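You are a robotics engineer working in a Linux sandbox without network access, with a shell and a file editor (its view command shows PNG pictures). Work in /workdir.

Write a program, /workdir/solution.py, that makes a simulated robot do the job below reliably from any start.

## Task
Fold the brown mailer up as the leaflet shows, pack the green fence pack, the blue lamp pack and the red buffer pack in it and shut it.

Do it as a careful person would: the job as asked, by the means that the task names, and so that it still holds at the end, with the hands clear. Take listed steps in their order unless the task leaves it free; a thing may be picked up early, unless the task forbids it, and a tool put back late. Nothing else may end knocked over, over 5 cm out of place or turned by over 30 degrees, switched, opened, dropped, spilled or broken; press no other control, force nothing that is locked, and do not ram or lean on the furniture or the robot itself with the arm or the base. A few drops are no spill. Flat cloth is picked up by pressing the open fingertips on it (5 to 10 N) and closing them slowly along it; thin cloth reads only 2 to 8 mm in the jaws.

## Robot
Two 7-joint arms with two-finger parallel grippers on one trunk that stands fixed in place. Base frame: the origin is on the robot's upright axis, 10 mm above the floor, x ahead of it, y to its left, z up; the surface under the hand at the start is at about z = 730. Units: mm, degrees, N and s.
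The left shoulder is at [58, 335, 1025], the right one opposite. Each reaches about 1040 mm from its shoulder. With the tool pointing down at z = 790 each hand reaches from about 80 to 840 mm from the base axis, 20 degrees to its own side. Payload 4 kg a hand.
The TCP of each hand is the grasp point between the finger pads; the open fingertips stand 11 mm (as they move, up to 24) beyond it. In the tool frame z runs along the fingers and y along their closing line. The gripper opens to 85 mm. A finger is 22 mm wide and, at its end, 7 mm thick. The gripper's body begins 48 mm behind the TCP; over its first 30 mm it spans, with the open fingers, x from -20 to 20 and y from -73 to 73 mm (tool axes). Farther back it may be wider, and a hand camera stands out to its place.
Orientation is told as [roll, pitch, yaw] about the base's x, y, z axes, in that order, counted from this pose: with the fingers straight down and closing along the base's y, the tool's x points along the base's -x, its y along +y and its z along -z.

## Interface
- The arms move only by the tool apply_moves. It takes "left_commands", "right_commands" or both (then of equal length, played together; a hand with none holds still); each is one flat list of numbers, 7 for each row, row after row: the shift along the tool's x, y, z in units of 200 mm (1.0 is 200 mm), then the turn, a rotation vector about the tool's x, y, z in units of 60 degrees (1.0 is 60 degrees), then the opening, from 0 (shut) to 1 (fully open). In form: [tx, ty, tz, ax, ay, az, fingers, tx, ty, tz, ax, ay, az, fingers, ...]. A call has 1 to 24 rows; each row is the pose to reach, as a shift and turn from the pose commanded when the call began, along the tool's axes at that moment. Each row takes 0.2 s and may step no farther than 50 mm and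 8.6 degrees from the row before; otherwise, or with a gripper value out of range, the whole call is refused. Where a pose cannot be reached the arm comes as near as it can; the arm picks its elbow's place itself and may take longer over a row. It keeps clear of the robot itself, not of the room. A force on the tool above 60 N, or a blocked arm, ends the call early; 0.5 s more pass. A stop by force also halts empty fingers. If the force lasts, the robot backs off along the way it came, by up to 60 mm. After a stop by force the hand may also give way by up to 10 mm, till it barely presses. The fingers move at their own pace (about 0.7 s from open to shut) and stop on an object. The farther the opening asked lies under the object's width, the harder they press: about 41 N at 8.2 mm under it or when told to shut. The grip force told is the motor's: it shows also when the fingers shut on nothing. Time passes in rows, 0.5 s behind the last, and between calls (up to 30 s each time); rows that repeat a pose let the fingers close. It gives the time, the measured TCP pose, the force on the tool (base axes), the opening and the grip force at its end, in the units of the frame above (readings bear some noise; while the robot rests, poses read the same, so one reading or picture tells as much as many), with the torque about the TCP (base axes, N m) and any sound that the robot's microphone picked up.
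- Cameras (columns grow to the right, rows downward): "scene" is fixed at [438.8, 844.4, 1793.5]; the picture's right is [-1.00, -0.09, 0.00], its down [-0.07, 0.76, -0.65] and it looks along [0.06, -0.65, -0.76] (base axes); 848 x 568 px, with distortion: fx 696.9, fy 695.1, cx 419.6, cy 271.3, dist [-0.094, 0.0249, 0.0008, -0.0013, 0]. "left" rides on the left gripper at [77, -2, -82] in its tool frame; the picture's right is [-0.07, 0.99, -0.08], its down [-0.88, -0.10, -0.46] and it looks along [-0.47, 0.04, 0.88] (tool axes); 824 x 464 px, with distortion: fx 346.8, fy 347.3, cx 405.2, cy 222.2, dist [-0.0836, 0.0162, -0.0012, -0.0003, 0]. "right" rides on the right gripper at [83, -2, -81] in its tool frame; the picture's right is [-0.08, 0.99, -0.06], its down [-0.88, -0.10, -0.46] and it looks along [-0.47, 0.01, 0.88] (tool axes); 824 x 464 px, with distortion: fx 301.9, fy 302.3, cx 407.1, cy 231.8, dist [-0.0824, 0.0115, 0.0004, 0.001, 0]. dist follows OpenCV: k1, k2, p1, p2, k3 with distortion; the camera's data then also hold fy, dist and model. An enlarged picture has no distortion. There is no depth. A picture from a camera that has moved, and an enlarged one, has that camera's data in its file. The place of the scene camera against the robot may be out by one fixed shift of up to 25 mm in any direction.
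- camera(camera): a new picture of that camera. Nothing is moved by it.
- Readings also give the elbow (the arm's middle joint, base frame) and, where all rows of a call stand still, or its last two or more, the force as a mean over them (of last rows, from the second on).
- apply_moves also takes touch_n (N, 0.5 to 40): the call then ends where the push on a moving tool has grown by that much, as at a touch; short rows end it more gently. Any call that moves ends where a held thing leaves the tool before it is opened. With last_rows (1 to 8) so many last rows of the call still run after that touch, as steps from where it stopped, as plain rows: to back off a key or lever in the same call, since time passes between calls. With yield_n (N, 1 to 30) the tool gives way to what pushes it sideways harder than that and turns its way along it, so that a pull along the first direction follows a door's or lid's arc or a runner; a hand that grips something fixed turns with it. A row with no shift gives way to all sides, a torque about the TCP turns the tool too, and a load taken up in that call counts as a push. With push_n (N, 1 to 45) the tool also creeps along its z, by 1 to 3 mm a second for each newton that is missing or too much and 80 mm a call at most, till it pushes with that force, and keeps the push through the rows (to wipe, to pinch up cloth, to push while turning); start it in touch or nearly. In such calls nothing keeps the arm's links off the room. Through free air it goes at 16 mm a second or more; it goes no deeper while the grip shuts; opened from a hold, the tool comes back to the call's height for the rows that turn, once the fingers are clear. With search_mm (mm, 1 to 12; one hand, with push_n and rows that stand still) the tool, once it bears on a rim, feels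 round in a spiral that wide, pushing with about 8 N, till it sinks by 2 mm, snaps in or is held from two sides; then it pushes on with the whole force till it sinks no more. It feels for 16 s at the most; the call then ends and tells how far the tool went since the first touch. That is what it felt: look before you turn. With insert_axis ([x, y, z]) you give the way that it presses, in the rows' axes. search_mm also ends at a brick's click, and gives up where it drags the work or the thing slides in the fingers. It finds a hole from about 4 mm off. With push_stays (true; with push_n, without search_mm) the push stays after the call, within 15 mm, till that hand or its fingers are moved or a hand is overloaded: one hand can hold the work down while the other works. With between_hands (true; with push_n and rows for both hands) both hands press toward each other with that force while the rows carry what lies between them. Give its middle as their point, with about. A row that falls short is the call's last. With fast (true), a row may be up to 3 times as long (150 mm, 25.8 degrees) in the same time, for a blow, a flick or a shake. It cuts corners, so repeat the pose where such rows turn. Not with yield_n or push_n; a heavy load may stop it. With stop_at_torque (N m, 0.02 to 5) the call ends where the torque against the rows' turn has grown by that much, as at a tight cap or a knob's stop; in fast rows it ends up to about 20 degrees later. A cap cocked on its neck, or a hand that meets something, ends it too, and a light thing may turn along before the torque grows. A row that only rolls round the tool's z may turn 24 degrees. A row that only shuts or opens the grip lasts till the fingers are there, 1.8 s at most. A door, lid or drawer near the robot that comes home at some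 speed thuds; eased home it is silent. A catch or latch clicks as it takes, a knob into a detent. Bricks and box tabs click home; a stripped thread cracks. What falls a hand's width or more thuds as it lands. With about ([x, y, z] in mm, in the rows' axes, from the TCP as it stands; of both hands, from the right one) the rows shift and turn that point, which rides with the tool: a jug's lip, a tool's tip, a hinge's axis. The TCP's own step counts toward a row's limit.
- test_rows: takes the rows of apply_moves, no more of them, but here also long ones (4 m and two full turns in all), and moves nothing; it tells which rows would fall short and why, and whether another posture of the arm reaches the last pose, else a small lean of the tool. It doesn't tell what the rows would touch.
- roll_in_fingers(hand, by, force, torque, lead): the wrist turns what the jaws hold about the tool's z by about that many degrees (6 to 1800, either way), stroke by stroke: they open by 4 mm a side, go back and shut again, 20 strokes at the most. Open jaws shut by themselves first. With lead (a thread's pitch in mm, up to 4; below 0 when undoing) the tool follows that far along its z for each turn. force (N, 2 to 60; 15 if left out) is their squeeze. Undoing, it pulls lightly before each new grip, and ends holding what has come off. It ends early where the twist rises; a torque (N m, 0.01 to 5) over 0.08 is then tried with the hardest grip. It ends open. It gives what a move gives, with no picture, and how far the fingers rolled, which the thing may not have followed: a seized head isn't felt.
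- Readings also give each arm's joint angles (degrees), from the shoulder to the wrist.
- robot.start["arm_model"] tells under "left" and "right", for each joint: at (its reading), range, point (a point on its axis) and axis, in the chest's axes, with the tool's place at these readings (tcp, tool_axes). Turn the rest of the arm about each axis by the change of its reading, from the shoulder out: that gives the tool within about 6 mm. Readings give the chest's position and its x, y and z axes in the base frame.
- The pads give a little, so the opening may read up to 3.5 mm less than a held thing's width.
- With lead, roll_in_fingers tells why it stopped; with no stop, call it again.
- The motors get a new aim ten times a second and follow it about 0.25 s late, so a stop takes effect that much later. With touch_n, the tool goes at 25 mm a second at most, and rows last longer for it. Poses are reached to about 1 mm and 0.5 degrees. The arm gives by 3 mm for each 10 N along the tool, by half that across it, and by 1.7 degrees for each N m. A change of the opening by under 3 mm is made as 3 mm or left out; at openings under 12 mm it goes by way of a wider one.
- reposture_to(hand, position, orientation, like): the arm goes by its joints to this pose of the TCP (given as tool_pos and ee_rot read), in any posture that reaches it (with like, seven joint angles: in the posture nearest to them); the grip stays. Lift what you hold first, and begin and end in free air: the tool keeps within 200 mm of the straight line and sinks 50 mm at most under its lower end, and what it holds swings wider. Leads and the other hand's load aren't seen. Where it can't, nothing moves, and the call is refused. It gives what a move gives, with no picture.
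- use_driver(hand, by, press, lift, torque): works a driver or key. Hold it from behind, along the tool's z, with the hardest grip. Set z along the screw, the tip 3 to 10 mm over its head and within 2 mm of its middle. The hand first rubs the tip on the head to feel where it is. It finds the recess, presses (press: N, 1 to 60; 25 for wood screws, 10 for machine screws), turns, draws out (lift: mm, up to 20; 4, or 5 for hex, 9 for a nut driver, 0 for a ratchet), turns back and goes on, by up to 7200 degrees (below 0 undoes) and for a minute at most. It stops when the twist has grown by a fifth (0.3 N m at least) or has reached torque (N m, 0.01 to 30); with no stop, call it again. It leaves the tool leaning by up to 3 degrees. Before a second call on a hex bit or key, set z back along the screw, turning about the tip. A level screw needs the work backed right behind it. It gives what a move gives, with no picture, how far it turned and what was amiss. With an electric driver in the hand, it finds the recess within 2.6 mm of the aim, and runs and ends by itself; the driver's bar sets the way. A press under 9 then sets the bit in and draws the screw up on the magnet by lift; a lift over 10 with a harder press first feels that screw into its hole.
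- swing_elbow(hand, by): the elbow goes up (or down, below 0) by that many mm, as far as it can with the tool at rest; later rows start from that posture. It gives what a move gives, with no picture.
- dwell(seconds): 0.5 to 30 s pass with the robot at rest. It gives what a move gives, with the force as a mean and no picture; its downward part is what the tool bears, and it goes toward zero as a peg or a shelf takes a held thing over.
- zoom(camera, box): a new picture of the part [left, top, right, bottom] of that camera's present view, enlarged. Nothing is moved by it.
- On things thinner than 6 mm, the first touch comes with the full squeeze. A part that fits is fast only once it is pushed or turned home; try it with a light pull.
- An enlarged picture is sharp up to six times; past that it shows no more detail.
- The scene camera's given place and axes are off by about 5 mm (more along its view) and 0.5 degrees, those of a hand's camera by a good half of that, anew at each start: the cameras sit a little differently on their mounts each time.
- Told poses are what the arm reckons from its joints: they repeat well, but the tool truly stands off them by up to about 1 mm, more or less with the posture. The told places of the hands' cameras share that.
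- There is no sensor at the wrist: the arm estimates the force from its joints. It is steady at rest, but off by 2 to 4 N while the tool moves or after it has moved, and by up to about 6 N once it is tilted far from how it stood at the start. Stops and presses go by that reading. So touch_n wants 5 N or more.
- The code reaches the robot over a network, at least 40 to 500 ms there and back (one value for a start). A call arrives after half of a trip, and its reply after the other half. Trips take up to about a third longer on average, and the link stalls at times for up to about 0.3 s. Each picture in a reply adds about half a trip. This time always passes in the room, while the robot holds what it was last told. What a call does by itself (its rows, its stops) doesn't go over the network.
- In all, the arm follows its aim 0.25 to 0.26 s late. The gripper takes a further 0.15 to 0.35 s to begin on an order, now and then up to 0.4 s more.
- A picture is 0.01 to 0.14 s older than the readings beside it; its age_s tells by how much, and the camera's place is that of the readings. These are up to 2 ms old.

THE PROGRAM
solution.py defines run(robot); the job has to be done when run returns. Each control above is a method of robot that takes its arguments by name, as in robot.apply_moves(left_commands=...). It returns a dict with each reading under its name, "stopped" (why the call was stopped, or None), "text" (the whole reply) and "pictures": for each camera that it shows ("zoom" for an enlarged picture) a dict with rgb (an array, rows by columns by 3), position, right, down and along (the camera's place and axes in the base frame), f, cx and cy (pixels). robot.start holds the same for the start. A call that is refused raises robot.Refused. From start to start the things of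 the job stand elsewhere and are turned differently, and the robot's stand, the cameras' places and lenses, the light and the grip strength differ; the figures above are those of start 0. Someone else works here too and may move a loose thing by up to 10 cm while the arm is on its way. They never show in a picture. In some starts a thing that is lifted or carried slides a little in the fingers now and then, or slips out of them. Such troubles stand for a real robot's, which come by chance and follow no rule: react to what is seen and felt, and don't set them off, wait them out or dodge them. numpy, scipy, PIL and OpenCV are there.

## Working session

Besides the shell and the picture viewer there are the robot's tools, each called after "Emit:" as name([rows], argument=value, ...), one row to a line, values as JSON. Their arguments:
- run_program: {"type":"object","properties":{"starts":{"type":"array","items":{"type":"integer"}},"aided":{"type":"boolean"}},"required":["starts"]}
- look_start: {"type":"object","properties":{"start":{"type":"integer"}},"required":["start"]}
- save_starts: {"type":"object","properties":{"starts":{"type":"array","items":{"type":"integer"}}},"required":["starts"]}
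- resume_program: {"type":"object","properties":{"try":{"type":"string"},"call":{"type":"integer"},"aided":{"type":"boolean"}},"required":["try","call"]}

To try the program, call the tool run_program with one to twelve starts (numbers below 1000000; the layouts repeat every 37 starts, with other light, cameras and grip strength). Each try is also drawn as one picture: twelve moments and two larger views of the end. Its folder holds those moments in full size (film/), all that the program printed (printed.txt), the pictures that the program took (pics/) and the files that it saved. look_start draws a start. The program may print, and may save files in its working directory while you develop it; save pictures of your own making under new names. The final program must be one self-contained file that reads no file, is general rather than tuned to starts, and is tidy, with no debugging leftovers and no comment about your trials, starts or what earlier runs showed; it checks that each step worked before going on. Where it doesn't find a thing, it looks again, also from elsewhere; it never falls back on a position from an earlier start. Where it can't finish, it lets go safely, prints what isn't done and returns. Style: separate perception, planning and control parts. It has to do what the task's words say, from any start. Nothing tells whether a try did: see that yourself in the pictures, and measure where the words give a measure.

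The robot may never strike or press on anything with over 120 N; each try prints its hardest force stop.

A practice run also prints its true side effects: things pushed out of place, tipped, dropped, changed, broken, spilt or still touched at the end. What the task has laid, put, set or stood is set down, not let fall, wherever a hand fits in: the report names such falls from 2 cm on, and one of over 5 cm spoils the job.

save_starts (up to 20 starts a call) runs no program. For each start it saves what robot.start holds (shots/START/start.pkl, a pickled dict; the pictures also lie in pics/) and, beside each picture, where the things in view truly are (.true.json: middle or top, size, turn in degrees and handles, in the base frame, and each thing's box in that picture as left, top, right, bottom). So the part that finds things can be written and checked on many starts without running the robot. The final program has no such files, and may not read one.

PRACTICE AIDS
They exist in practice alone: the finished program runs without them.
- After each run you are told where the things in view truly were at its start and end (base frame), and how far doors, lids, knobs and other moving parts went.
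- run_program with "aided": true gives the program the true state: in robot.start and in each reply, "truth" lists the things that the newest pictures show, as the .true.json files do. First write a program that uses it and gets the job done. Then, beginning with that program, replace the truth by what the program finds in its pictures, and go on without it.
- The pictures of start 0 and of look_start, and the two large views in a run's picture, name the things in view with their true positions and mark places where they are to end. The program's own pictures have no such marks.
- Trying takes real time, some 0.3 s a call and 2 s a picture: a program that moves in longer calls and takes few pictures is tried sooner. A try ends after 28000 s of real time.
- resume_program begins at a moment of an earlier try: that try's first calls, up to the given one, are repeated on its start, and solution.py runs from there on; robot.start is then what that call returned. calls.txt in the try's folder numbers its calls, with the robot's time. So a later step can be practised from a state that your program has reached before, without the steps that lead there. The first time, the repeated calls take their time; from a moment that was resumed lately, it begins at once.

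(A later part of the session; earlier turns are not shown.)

```bash
cd /workdir; ls; cat dev/mk; cat dev/lib0.py
```

```text
dev
pics
runs
shots
solution.py
start0
tmp
#!/bin/bash
cd /workdir; cat dev/lib0.py dev/e.py > solution.py
cat >> solution.py <<'X'
_run=run
def run(robot):
    try: _run(robot)
    except Short: print('SHORT')
X
python3 -c "import solution"
import numpy as np, cv2
from scipy.spatial.transform import Rotation as Rot
DOWN=np.diag([-1.,1.,-1.])
HANDS=('left','right')
def unit(v):
    v=np.asarray(v,float); return v/np.linalg.norm(v)
def rot(axis,deg): return Rot.from_rotvec(unit(axis)*np.radians(deg)).as_matrix()
def rz(d): return rot([0,0,1],d)
class Short(Exception): pass
class Arms:
    def __init__(s,robot):
        s.r=robot; s.last=robot.start; s.cmd={}; s.n=0; s.T={}
        if 'left_tool_pos' not in s.last: s.last=robot.dwell(seconds=0.5); s.n+=1
        for h in HANDS:
            p,R=s.meas(h); w=s.last[h+'_width']; s.cmd[h]=(p,R,0 if w<4 else min(85,w))
    def meas(s,h):
        return np.array(s.last[h+'_tool_pos'],float), Rot.from_euler('xyz',s.last[h+'_ee_rot'],degrees=True).as_matrix()@DOWN
    def force(s,h): return np.array(s.last[h+'_ft_force'])
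    def move(s,paths,step=45,turn=8,**kw):
        n=max(len(v) for v in paths.values()); rows={h:[] for h in paths}; cur={h:s.cmd[h] for h in paths}
        for i in range(n):
            nxt={h:paths[h][min(i,len(paths[h])-1)] for h in paths}; k=1; rv={}
            for h in paths:
                rv[h]=Rot.from_matrix(cur[h][1].T@nxt[h][1]).as_rotvec()
                k=max(k,int(np.ceil(np.linalg.norm(nxt[h][0]-cur[h][0])/step)),int(np.ceil(np.degrees(np.linalg.norm(rv[h]))/turn)))
            for h in paths:
                for j in range(1,k+1):
                    rows[h].append((cur[h][0]+(nxt[h][0]-cur[h][0])*j/k,cur[h][1]@Rot.from_rotvec(rv[h]*j/k).as_matrix(),nxt[h][2]))
            cur=nxt
        N=len(next(iter(rows.values())))
        a=-24
        while a+24<N:
            args={}; a+=24
            for h in paths:
                p0,R0,_=s.cmd[h]; f=[]
                for p,R,g in rows[h][a:a+24]:
                    f+=list(R0.T@(p-p0)/200)+list(np.degrees(Rot.from_matrix(R0.T@R).as_rotvec())/60)+[min(1,g/85)]
                args[h+'_commands']=[float(x) for x in f]
            q0={h:s.last[h+'_joint angles'] for h in HANDS}; s.last=s.r.apply_moves(**args,**kw); s.n+=1
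            with open('ik.pkl','ab') as fo: pickle.dump([(h,q0[h],rows[h][a:a+24],s.last[h+'_joint angles'],bool(s.last['stopped']) or 'out of reach' in s.last['text']) for h in paths],fo)
            for h in paths: s.cmd[h]=rows[h][min(a+23,N-1)]
            for l in extra(s.last):
                if not s.last['stopped'] or s.last['stopped'] not in l: print('  !',s.n,l.replace('out of reach, approached as far as the arm can','OOR')[:170])
            for h in paths:
                if h+' hand out of reach' in s.last['text'] and (np.linalg.norm(s.meas(h)[0]-s.cmd[h][0])>3 or np.abs(s.meas(h)[1]-s.cmd[h][1]).max()>.04): raise Short()
            if not s.last['stopped']:
                with open('log.txt','a') as fo:
                    for h in HANDS: fo.write(repr([h,s.cmd[h][0].tolist(),s.cmd[h][1].tolist(),s.meas(h)[0].tolist(),s.meas(h)[1].tolist(),*[np.array(s.last[h+k]).tolist() for k in ('_ft_force','_ft_torque','_joint angles')]])+'\n')
            else:
                print('  stop',s.n,s.last['stopped'][:24 if 'as was asked' in s.last['stopped'] else 200].split(';')[0])
                back={h:[s.cmd[h]] for h in HANDS if h not in paths}; why=s.last['stopped']
                for h in HANDS: s.sync(h)
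                if back: s.move(back)
                if 'held thing left' in why: a+=int(why.split()[3])-1-24; continue
                if 'touch_n' not in kw: raise Short()
                return False
        return True
    def sync(s,h): s.cmd[h]=(*s.meas(h),s.cmd[h][2])
    def rep(s,h,p,R,like=None):
        kw={} if like is None else dict(like=like)
        s.last=s.r.reposture_to(hand=h,position=[float(x) for x in p],orientation=[float(x) for x in Rot.from_matrix(R@DOWN).as_euler('xyz',degrees=True)],**kw); s.n+=1
        s.cmd[h]=(np.array(p,float),R,s.cmd[h][2])
    def cam(s,c):
        r=s.r.camera(camera=c); s.n+=1; s.tr(r); return r['pictures'][c]
    def tr(s,r):
        s.new={t['name']:t for t in r.get('truth',[])}; s.T.update(s.new)
    def zoom(s,c,box):
        r=s.r.zoom(camera=c,box=[int(x) for x in box]); s.n+=1; s.tr(r); return r['pictures']['zoom']
def project(pic,P):
    P=np.asarray(P,float)-pic['position']; z=P@np.array(pic['along']); x=P@np.array(pic['right'])/z; y=P@np.array(pic['down'])/z
    k1,k2,p1,p2,k3=pic.get('dist',[0]*5); r2=x*x+y*y; k=1+r2*(k1+r2*(k2+r2*k3))
    return np.stack([pic['cx']+pic['f']*(x*k+2*p1*x*y+p2*(r2+2*x*x)),pic['cy']+pic.get('fy',pic['f'])*(y*k+p1*(r2+2*y*y)+2*p2*x*y)],-1)
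def zbox(pic,P,half):
    c=project(pic,P); d=(np.asarray(P)-pic['position'])@np.array(pic['along']); h,w=pic['rgb'].shape[:2]
    a=min(half*pic['f']/d,w/2); b=a*h/w; x=np.clip(c[0],a,w-a); y=np.clip(c[1],b,h-b)
    return [x-a,y-b,x+a,y+b]
np.set_printoptions(precision=1,suppress=True,linewidth=200)
def tiplen(g): return 24-56.94+np.sqrt(57.15**2-(g/2*0.975-4.9)**2)
U,V,Z=np.eye(3)
def ori(x,z=-Z):
    z=unit(z); x=unit(np.asarray(x,float)-z*(np.asarray(x,float)@z)); return np.stack([x,np.cross(z,x),z],1)
def sd(a): return np.sin(np.radians(a))
def cd(a): return np.cos(np.radians(a))
class Frame:
    def __init__(s,o,yaw): s.o=np.array(o,float); s.yaw=yaw; s.R=rz(yaw)
    def w(s,p): return s.o+np.asarray(p,float)@s.R.T
    def l(s,p): return (np.asarray(p,float)-s.o)@s.R
    def pose(s,p,R,g=0,off=(0,0,0)):
        R=s.R@R; return (s.w(p)-R@(np.array(off,float)+[0,0,tiplen(g)]),R,g)
    def tip(s,A,h):
        p,R=A.meas(h); return s.l(p+R[:,2]*tiplen(A.last[h+'_width']))
SH={'front wall':'F','back wall':'B','lid':'lid','left front ear':'lfe','right front ear':'rfe','left back ear':'lbe','right back ear':'rbe','left outer wall':'lo','right outer wall':'ro','left wall top':'lt','right wall top':'rt','left inner wall':'li','right inner wall':'ri','left lid wing':'lw','right lid wing':'rw'}
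def rep(A,B,tag='',hands=HANDS):
    s=f'{A.n} {tag}:'; wa={}
    for h in hands: s+=f" {h[0].upper()}{B.tip(A,h)} f{np.round(A.force(h)@B.R).astype(int)}"
    for t in A.last.get('truth',[]):
        if t['name']=='brown mailer': s+=f" box{np.round(B.l(t['centre'])).astype(int)}{t['yaw']-B.yaw:.0f}/{t['tilt']}"
        if t['name'].endswith(' ear') and abs(t['axis'][2])>.3: a=np.array(t['axis'])@B.R; a*=np.sign(a[2]); wa[t['name'].split()[3][0].upper()]=90+np.degrees(np.arctan2(a[1],a[2]))*(1 if 'front' in t['name'] else -1)
        if 'now' in t and abs(t['now'])>1.6 and not any(w in t['name'] for w in getattr(A,'mute',())): s+=f" {SH.get(t['name'][13:],t['name'][13:])}={t['now']:.0f}"
    for k in wa:
        if f' {k}=' not in s: s+=f' {k}~{wa[k]:.0f}'
    for k in A.last:
        if 'sound' in k or 'heard' in k: s+=f' [{A.last[k]}]'
    print(' '.join(s.split()))
def look(A,B,sc,p=(0,0,40),half=260): return A.zoom('scene',zbox(sc,B.w(p),half))
def dwell(A,t):
    A.last=A.r.dwell(seconds=t); A.n+=1
def ang(A,n): return {t['name']:t for t in A.last['truth']}.get('brown mailer '+n,{}).get('now')
def hold(A,B,h,p,R,g,N=25):
    P=B.pose; p=np.array(p,float)
    A.move({h:[P(p+[0,0,12],R,g)]}); f0=A.force(h)
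    A.move({h:[P(p,R,g),P(p-[0,0,N*.55],R,g)]},step=4)
    f=A.force(h)-f0; c=A.cmd[h]
    A.move({h:[(c[0]+[f[0]*.35,f[1]*.35,(f[2]-N)*.5],c[1],c[2])]}); rep(A,B,'hold',[h])
def extra(r): return [l for l in r['text'].split('\n') if not l.startswith(('t:','left_','right_','chest')) and 'joints allow' not in l]
def test(A,paths):
    args={}
    for h in paths:
        p0,R0,_=A.cmd[h]; f=[]
        for p,R,g in paths[h]: f+=list(R0.T@(p-p0)/200)+list(np.degrees(Rot.from_matrix(R0.T@R).as_rotvec())/60)+[min(1,g/85)]
        args[h+'_commands']=[float(x) for x in f]
    A.n+=1; return A.r.test_rows(**args)
def rod(a,t):
    K=np.array([[0,-a[2],a[1]],[a[2],0,-a[0]],[-a[1],a[0],0]]); return np.eye(3)+np.sin(t)*K+(1-np.cos(t))*K@K
class Kin:
    def __init__(s,start,h):
        m=start['arm_model'][h]; C=np.array(start['chest axes']).T; o=np.array(start['chest position'])
        s.q0=np.radians(m['at']); s.lim=np.radians(m['range']); s.P=np.array(m['point'])@C.T+o; s.A=np.array([unit(a) for a in m['axis']])@C.T; s.tcp=C@m['tcp']+o; s.R=C@np.array(m['tool_axes']).T
    def fk(s,q):
        R=np.eye(3); t=np.zeros(3); P=[];A=[]
        for p,a,d in zip(s.P,s.A,q-s.q0):
            P.append(R@p+t); A.append(R@a); Q=rod(a,d); t=t+R@(p-Q@p); R=R@Q
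        P=np.array(P);A=np.array(A); x=R@s.tcp+t
        return x,R@s.R,np.vstack([np.cross(A,x-P).T,A.T]),P
import pickle
def give(A,B,h,F,N=None):
    """box-frame command offset that makes the fingertips exert F (box frame); with N only the part along N is F's size"""
    if not hasattr(A,'K'):
        st=A.r.start if 'arm_model' in A.r.start else START; A.K={k:Kin(st,k) for k in HANDS}
    x,R,J,_=A.K[h].fk(np.radians(A.last[h+'_joint angles'])); z=R[:,2]; Jt=J[:3]+np.cross(J[3:].T,z*20).T
    C=Jt@Jt.T*1.17e-6+.155*np.eye(3)+.145*np.outer(z,z)
    return B.R.T@C@B.R@np.array(F,float)
def hold(A,B,h,p,R,g,N=25):
    P=B.pose; p=np.array(p,float)
    A.move({h:[P(p+[0,0,12],R,g)]}); d=give(A,B,h,-N*Z)
    A.move({h:[P(p,R,g),P(p+d,R,g)]},step=4); rep(A,B,'hold',[h])
START={'arm_model': {'left': {'at': [-18.47, 22.64, -38.94, 93.03, 14.93, 69.7, 156.72], 'range': [[-175.0, 175.0], [-126.0, 126.0], [-175.0, 175.0], [2.0, 145.0], [-175.0, 175.0], [-117.0, 117.0], [-175.0, 175.0]], 'point': [[60.0, 330.0, -128.4], [58.3, 335.1, 0.0], [133.1, 366.8, 194.2], [208.0, 386.6, 389.9], [385.2, 302.6, 318.9], [476.2, 262.8, 282.1], [475.9, 262.6, 114.6]], 'axis': [[0.0, 0.0, -1.0], [-0.3168, 0.9485, 0.0], [0.3651, 0.122, 0.9229], [0.3037, 0.9215, -0.2419], [0.8595, -0.3746, -0.3478], [0.3994, 0.9168, -0.0004], [-0.001, 0.0, -1.0]], 'slides': [False, False, False, False, False, False, False], 'tcp': [475.8, 262.6, -27.4], 'tool_axes': [[-1.0, 0.0046, 0.001], [0.0046, 1.0, 0.0], [-0.001, 0.0, -1.0]]}, 'right': {'at': [-3.32, 18.19, -39.56, 84.16, 11.59, 81.79, 143.52], 'range': [[-175.0, 175.0], [-126.0, 126.0], [-175.0, 175.0], [2.0, 145.0], [-175.0, 175.0], [-117.0, 117.0], [-175.0, 175.0]], 'point': [[60.0, -330.0, -128.4], [59.7, -335.4, 0.0], [124.9, -345.5, 199.9], [186.9, -344.2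, 401.0], [349.1, -216.4, 372.5], [433.3, -153.9, 357.4], [433.2, -153.8, 189.9]], 'axis': [[0.0, 0.0, 1.0], [0.0579, 0.9983, 0.0], [-0.3116, 0.0181, -0.9501], [-0.5595, 0.8046, 0.1988], [-0.7957, -0.5886, 0.1428], [-0.5947, 0.804, 0.0], [0.0, 0.0, 1.0]], 'slides': [False, False, False, False, False, False, False], 'tcp': [433.2, -153.8, 47.9], 'tool_axes': [[-1.0, -0.0002, 0.0], [-0.0002, 1.0, 0.0], [0.0, 0.0, -1.0]]}}, 'chest axes': [[1.0, -0.0001, 0.0], [0.0001, 1.0, 0.0], [0.0, 0.0, 1.0]], 'chest position': [-0.1, 0.1, 1024.9]}
def scoop(A,B,h,E,n,cam,d,name,F=11,lift=8,Ft=2,roll=28,g=50,tilt=7):
    P=B.pose; E=np.array(E,float); e=np.cross(n,Z); d=np.array(d,float)
    def O(t,r,y): return rot(np.cross(d,n),y)@rot(np.cross(Z,d),r)@rot(e,t)@ori(cam)
    R0=ori(cam); off=R0.T@(-n*g/2-d*7); R=O(tilt,0,-2); z0=7*sd(tilt)
    A.move({h:[P(E-n*12+Z*40,R,g,off),P(E-n*9+Z*6,R,g,off)]}); f0=A.force(h)@B.R
    Fo=lambda: f0-A.force(h)@B.R
    G=lambda f: give(A,B,h,f)
    def at(): return B.l(A.meas(h)[0]+A.meas(h)[1]@(off+[0,0,tiplen(g)]))
    def say(t): print('  ',t,[ang(A,k) for k in name.split(',')],Fo(),at()-E)
    dn=G(-3*Z)
    A.move({h:[P(E+n*k+Z*z0+dn,R,g,off) for k in (-7,-4,-2,0)]+[P(E+Z*z0+dn+G(n*F),R,g,off)]},step=3); say('push')
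    C=at(); A.move({h:[P(C+G(n*F),R,g,off)]},step=2); say('push2')
    C=at()+Z*lift
    A.move({h:[P(C+G(n*F+Z*Ft),R,g,off)]},step=2); say('lift')
    A.move({h:[P(C+G(n*F+Z*Ft),O(tilt+5,roll,-2),g,off)]},turn=4,step=4); say('roll')
    A.move({h:[P(C+G(n*F+Z*Ft),O(tilt+5+13*k,roll,-2+22*k),g,off) for k in np.linspace(.2,1,5)]},turn=5); say('under')
    return at,O,off,say,G
def truthframe(A,B):
    T={t['name']:t for t in A.last['truth']}; m=T.get('brown mailer'); d=np.zeros(3)
    for n,t in T.items():
        o=n.replace('right','left')
        if 'right' in n and o in T and 'outer' in n: d+=np.array(t['pivot'])-T[o]['pivot']
    return Frame([*m['centre'][:2],B.o[2]],m['yaw'])
def stick(d,tilt):
    d=unit(d); return ori(d,d*sd(tilt)-Z*cd(tilt))
def survey(A):
    A.move({'left':[(np.array([330.,430,1050]),DOWN,85)],'right':[(np.array([330.,-430,1050]),DOWN,85)]})
    sc=A.cam('scene'); T=A.T; m=T['brown mailer']; d=np.zeros(3)
    for n,t in T.items():
        o=n.replace('right','left')
        if 'right' in n and o in T:
            for k in ('centre','pivot'): e=np.array(t[k])-T[o][k]; d+=e*np.linalg.norm(e)
    B=Frame([*m['centre'][:2],m['centre'][2]-1.5],np.degrees(np.arctan2(d[1],d[0])) if d.any() else m['yaw']); L,W=m['size'][:2]
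    H=np.mean([abs(B.l(T[k]['centre'])[0])-L/2-3.6 for k in T if 'wall top' in k])
    print('frame',B.o,round(B.yaw,1),L,W,round(H,1)); return sc,B,L,W,H

def unhold(A,B,h,up=25):
    p,R=A.meas(h); g=A.cmd[h][2]; A.move({h:[(p,R,g),(p+Z*3,R,g),(p+Z*up,R,g)]})
def ear(B,D,k,s,ph,r=47,z=None):
    L,W,H=D; n=-s*V; e=k*U*cd(ph)+n*sd(ph); M=lambda p:k*U*sd(p)-n*cd(p); m=M(ph)
    b=np.interp(ph,[30,90],[42,8]) if s>0 else 0
    z=np.interp(ph,[0,150],[14,10]) if z is None else z
    return B.pose(np.array([k*(L/2-5),s*(W/2-1.5),z])+e*r+m*11,ori(-M(np.clip(ph,0,118)),-(Z+np.interp(ph,[90,150],[.3,.5])*m+np.tan(np.radians(b))*e)),0)
def side(A,B,D,sc,k,h,hp,v=-25):
    L,W,H=D; P=B.pose; o='left' if h=='right' else 'right'
    A.move({o:[hp(ro=9)]},step=10,turn=3); rep(A,B,'lift')
    def sw(a,r,t,g=0): return P([k*(L/2+r*cd(a)+9*sd(a)),v,1.5+r*sd(a)-9*cd(a)],rot(V,k*t)@rot(U,8)@ori(V),g)
    r=2*H-14
    A.move({h:[sw(15,r+60,50),sw(15,r,50)]}); look(A,B,sc,[0,0,60],300); A.cam('scene')
    A.move({o:[hp(z=-2)]},step=10,turn=3); rep(A,B,'down')
    A.move({h:[sw(a,r,np.interp(a,[40,90],[50,15])) for a in range(20,91,10)]}); dwell(A,6); rep(A,B,'up')
    def ov(p,r,g): return P([k*(L/2-4-r*sd(p)+7*cd(p)),v,H+r*cd(p)+5*sd(p)],rot(V,k*np.interp(p,[0,60],[15,0]))@rot(U,8)@ori(V),g,ori(V).T@(-k*U*(g/2+3.5)))
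    for ps in ((0,15,30,45,60,75,90),(105,120,135)):
        A.move({h:[ov(p,47,56) for p in ps]}); look(A,B,sc,[k*90,0,60],130); A.cam('scene'); dwell(A,.5); rep(A,B,ps[-1])
    R=rot(U,8)@ori(V)
    A.move({h:[P([k*(L/2-g/2),v,20],R,g) for g in (40,30,20,12)]+[P([k*(L/2-4),v,20],R,0)]*4}); print(A.last[h+'_width'],extra(A.last)); rep(A,B,'squeeze'); look(A,B,sc,[k*90,0,60],130); A.cam('scene')
def elbow(A,h,by=400):
    A.last=A.r.swing_elbow(hand=h,by=by); A.n+=1; print('  elbow',h,A.last[h+'_elbow'],np.round(A.last[h+'_joint angles']).astype(int),extra(A.last))
def home(A,h,p,R,g):
    yaw=np.degrees(np.arctan2(-R[1,0],-R[0,0])); k=1 if h=='left' else -1
    yaw=(yaw+32)%360-32 if k>0 else (yaw-34)%360-326
    q=[-18,23,-39,93,15,70,152-yaw] if k>0 else [-3,18,-40,84,12,82,146+yaw]
    A.rep(h,p,R,[float(np.clip(x,-170,170)) for x in q]); print('  home',h,A.last[h+'_elbow'],np.round(A.last[h+'_joint angles']).astype(int))
def side(A,B,D,sc,k,h,hp,v=-10):
    L,W,H=D; P=B.pose; o='left' if h=='right' else 'right'; R=rot(U,5)@ori(-V)
    A.move({o:[hp(ro=9)]},step=10,turn=3); rep(A,B,'lift',[h])
    def sw(a,r,t,g=0): return P([k*(L/2+r*cd(a)+9*sd(a)),v,1.5+r*sd(a)-9*cd(a)],rot(V,k*t)@R,g)
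    r=2*H-14
    A.move({h:[sw(15,r+60,50),sw(15,r,50)]}); A.cam('scene')
    A.move({o:[hp(z=-2)]},step=10,turn=3); rep(A,B,'down',[h])
    A.move({h:[sw(a,r,np.interp(a,[40,90],[50,15])) for a in range(20,91,10)]}); dwell(A,6); rep(A,B,'up',[h])
    def ov(p,r,g): return P([k*(L/2-4-r*sd(p)+7*cd(p)),v,H+r*cd(p)+5*sd(p)],rot(V,k*np.interp(p,[0,60],[15,0]))@R,g,ori(-V).T@(-k*U*(g/2+3.5)))
    for ps in ((0,15,30,45,60,75,90),(105,120,135)):
        A.move({h:[ov(p,47,56) for p in ps]}); A.cam(h); dwell(A,.5); rep(A,B,ps[-1],[h])
    dwell(A,6)
    A.move({h:[P([k*(L/2-g/2),v,20],R,g) for g in (40,30,20,12)]+[P([k*(L/2-4),v,20],R,0)]*4}); print(A.last[h+'_width']); rep(A,B,'squeeze',[h])
    A.move({h:[P([k*(L/2-4),v,20],R,22)]*3+[P([k*(L/2-4),v,H+15],R,22),P([k*(L/2-4),0,H+15],R,0)]}); rep(A,B,'off',[h])
    A.move({h:[P([k*(L/2-4),0,H+5],R,0),P([k*(L/2-4),0,H+3]+give(A,B,h,-28*Z),R,0)]},step=3); rep(A,B,'press',[h])
    A.move({h:[P([k*(L/2-4),0,H+25],R,0)]})
def wing(A,B,D,sc,k,h,v0):
    L,W,H=D; P=B.pose; R=stick(-k*U,80); uc=L/2-11.3; z=H+.53*W; r=H-22
    def ov(p,g=62,r=r,b=0): return P([k*(uc+r*cd(p)+5*sd(p)),v0-r*sd(p)+7*cd(p)+b,z],R,g,R.T@(-V*(g/2+3.5)))
    A.move({h:[ov(0,r=r+60,b=22),ov(0,b=22)]}); A.cam(h)
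    for ps in ((0,15,30,45),(60,75,90),(105,120,135)):
        A.move({h:[ov(p,np.interp(p,[90,135],[62,38])) for p in ps]}); A.cam('scene'); dwell(A,.5); rep(A,B,ps[-1],[h])
    g=r*sd(23)+3.1
    A.move({h:[P([k*(uc-r*cd(23)),v0+1.5-g/2,z],R,g)]*3}); look(A,B,sc,[0,50,130],200); A.cam('scene'); dwell(A,9); rep(A,B,'held',[h])
    A.move({h:[ov(p,np.interp(p,[90,135],[62,42])) for p in (135,120,105,90)]+[P([k*(uc+70),v0-15,z],R,62)]}); rep(A,B,'rel',[h])
def tuck(A,B,D,sc,k,h,v0,top=105):
    L,W,H=D; P=B.pose; C=np.array([k*(L/2-36),v0,H+W-2.2]); r=H-35
    def at(t,g,out=0): e=np.array([0,-sd(t),cd(t)]); return P(C+e*r+k*U*out,ori(e,-k*U),g)
    A.move({h:[at(0,50,110),at(0,50)]}); A.cam(h); A.cam('scene'); A.move({h:[at(0,0)]}); print(A.last[h+'_width'],A.last[h+'_joint angles'])
    A.move({h:[at(t,0) for t in np.linspace(0,top,16)]}); look(A,B,sc,[0,50,160],200); A.cam('scene'); dwell(A,5); rep(A,B,'tuck',[h])
    A.move({h:[at(t,0) for t in np.linspace(top,60,7)]}); A.move({h:[at(60,40)]}); A.move({h:[at(60,40,110)]}); rep(A,B,'rel',[h])
def shut(A,B,D,sc,h,u,cam):
    L,W,H=D; P=B.pose; Q=np.array([u,W/2+1,H+1.5]); Ll=W-3.7; r=H-32
    a=lambda t: np.array([0,-sd(t),cd(t)]); n=lambda t: np.array([0,cd(t),sd(t)])
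    def at(th,ta,lam,m=0,up=0):
        T=Q+Ll*a(th)+r*a(th+ta)+1.5*n(th+ta); g=(Q+1.5*n(th)-T)@n(th)/(n(lam)@n(th))+m
        return P(T+n(lam)*g/2+Z*up,rot(U,lam)@ori(cam),g),T+n(lam)*g,g
    A.move({h:[at(0,62,0,14,60)[0],at(0,62,0,14,15)[0]]}); rep(A,B,'at',[h])
    th1=next(t for t in range(30,90) if (Ll*a(t)+(H-7)*a(t+114))[2]<-10)
    for q in ((2,85,0,10),(15,95,0,8),(30,102,5,2),(45,112,12,0),(th1-8,114,15,0),(th1,113,15,0)):
        A.move({h:[at(*q)[0]]},step=8); A.cam('scene'); dwell(A,.5); rep(A,B,q)
    _,E,g=at(th1,113,15); s=(E-Q)@a(th1)
    def pr(th,lam,F=0): return P(Q+s*a(th)+1.5*n(th)-n(lam)*g/2+Z*max(0,-7*sd(lam))+give(A,B,h,-F*Z),rot(U,lam)@ori(cam),g)
    for q in ((th1+5,0),(80,-12),(86,-18),(90,-18),(90,-18,12)):
        A.move({h:[pr(*q)]},step=6); A.cam('scene'); dwell(A,.5); rep(A,B,q)
    look(A,B,sc,[0,0,60],200); A.cam('scene'); dwell(A,10)
    A.move({h:[pr(70,-18),P([200,0,200],ori(cam),g)]}); rep(A,B,'off')
```

```bash
cd /workdir; cat dev/e.py; cat dev/m.py; cat dev/u.py; ls runs | head -80; ls tmp
```

```text
def run(robot):
    A=Arms(robot); B=Frame([467,-5,741.5],-91); D=L,W,H=211,134,67; A.mute=('ear','inner','outer','top')
    sc=A.cam('scene'); P=B.pose; h='right'; o='left'
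    RH=rot(V,-50)@ori(-V); off=ori(-V).T@(U*15); e=np.array([-L/2+2,10,H+3])
    A.cmd[o]=P(e+give(A,B,o,-25*Z),RH,30,off)
    A.move({h:[P([220,50,300],stick(-U,60),45),P([150,50,300],ori(-U),45)]})
    shut(A,B,D,sc,h,0,-U)
    unhold(A,B,o); A.move({o:[P([-250,0,200],ori(-V),30)]}); dwell(A,30); look(A,B,sc,[0,0,60],160); A.cam('scene'); dwell(A,.5); rep(A,B,'end')
#!/usr/bin/env python3
"""montage: m.py [run|-] cols width pattern..."""
import sys,glob,os
from PIL import Image, ImageDraw
run=sys.argv[1]; runs=sorted(glob.glob('/workdir/runs/*'),key=lambda s:int(os.path.basename(s).split('_')[0]))
d=runs[-1] if run=='-' else [r for r in runs if os.path.basename(r).startswith(run)][-1]
cols=int(sys.argv[2]); w=int(sys.argv[3]); fs=[]
for p in sys.argv[4:]:
    if p.startswith('film'): fs+=sorted(glob.glob(f'{d}/film/*.png'))
    elif p[0]=='-': fs+=[f for f in sorted(glob.glob(f'{d}/pics/*.png'))][int(p):]
    elif p[0]=='/': fs+=sorted(glob.glob(f'{d}{p}*.png'))
    else: fs+=sorted(glob.glob(f'{d}/pics/*{p}*.png'))
ims=[Image.open(f).convert('RGB') for f in fs]; ims=[i.resize((w,i.height*w//i.width),Image.LANCZOS) for i in ims]; h=max(i.height for i in ims)
W=Image.new('RGB',(w*min(cols,len(ims)),h*((len(ims)+cols-1)//cols)))
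for k,(i,f) in enumerate(zip(ims,fs)):
    ImageDraw.Draw(i).text((3,3),os.path.basename(f)[:-4],fill=(255,255,0)); W.paste(i,(k%cols*w,k//cols*h))
W.save('/workdir/tmp/a.png'); print(d,len(fs))
import json,cv2,numpy as np,glob,os
def rundir(run='-'):
    runs=sorted(glob.glob('/workdir/runs/*'),key=lambda s:int(os.path.basename(s).split('_')[0]))
    return runs[-1] if run=='-' else [r for r in runs if os.path.basename(r).startswith(run)][-1]
def load(f):
    f=f[:-4] if f.endswith('.png') else f
    j=json.load(open(f+'.json')); j={k:np.array(v) if isinstance(v,list) else v for k,v in j.items()}
    j['rgb']=np.ascontiguousarray(cv2.imread(f+'.png')[...,::-1]); return j
002_start0
003_start2
004_start2
005_start2
006_start2
007_start2
008_start2
009_start2
010_start2
011_start2
012_start19
012_start8
013_start19
014_start19
015_start19
016_start19
017_start19
018_start19
019_start19
020_start19
021_start19
022_start19
023_start19
024_start15
024_start17
024_start18
024_start4
024_start5
024_start8
024_start9
025_start12
025_start15
025_start8
025_start9
026_start19
027_start19
028_start19
029_start19
030_start19
031_start19
032_start19
033_start15
033_start19
034_start19
035_start19
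036_start19
037_start19
038_start19
039_start19
040_start19
041_start19
042_start19
043_start19
044_start19
a.png
all.png
b.png
c.py
g.py
lay.py
leaf.py
o.py
o2.py
```

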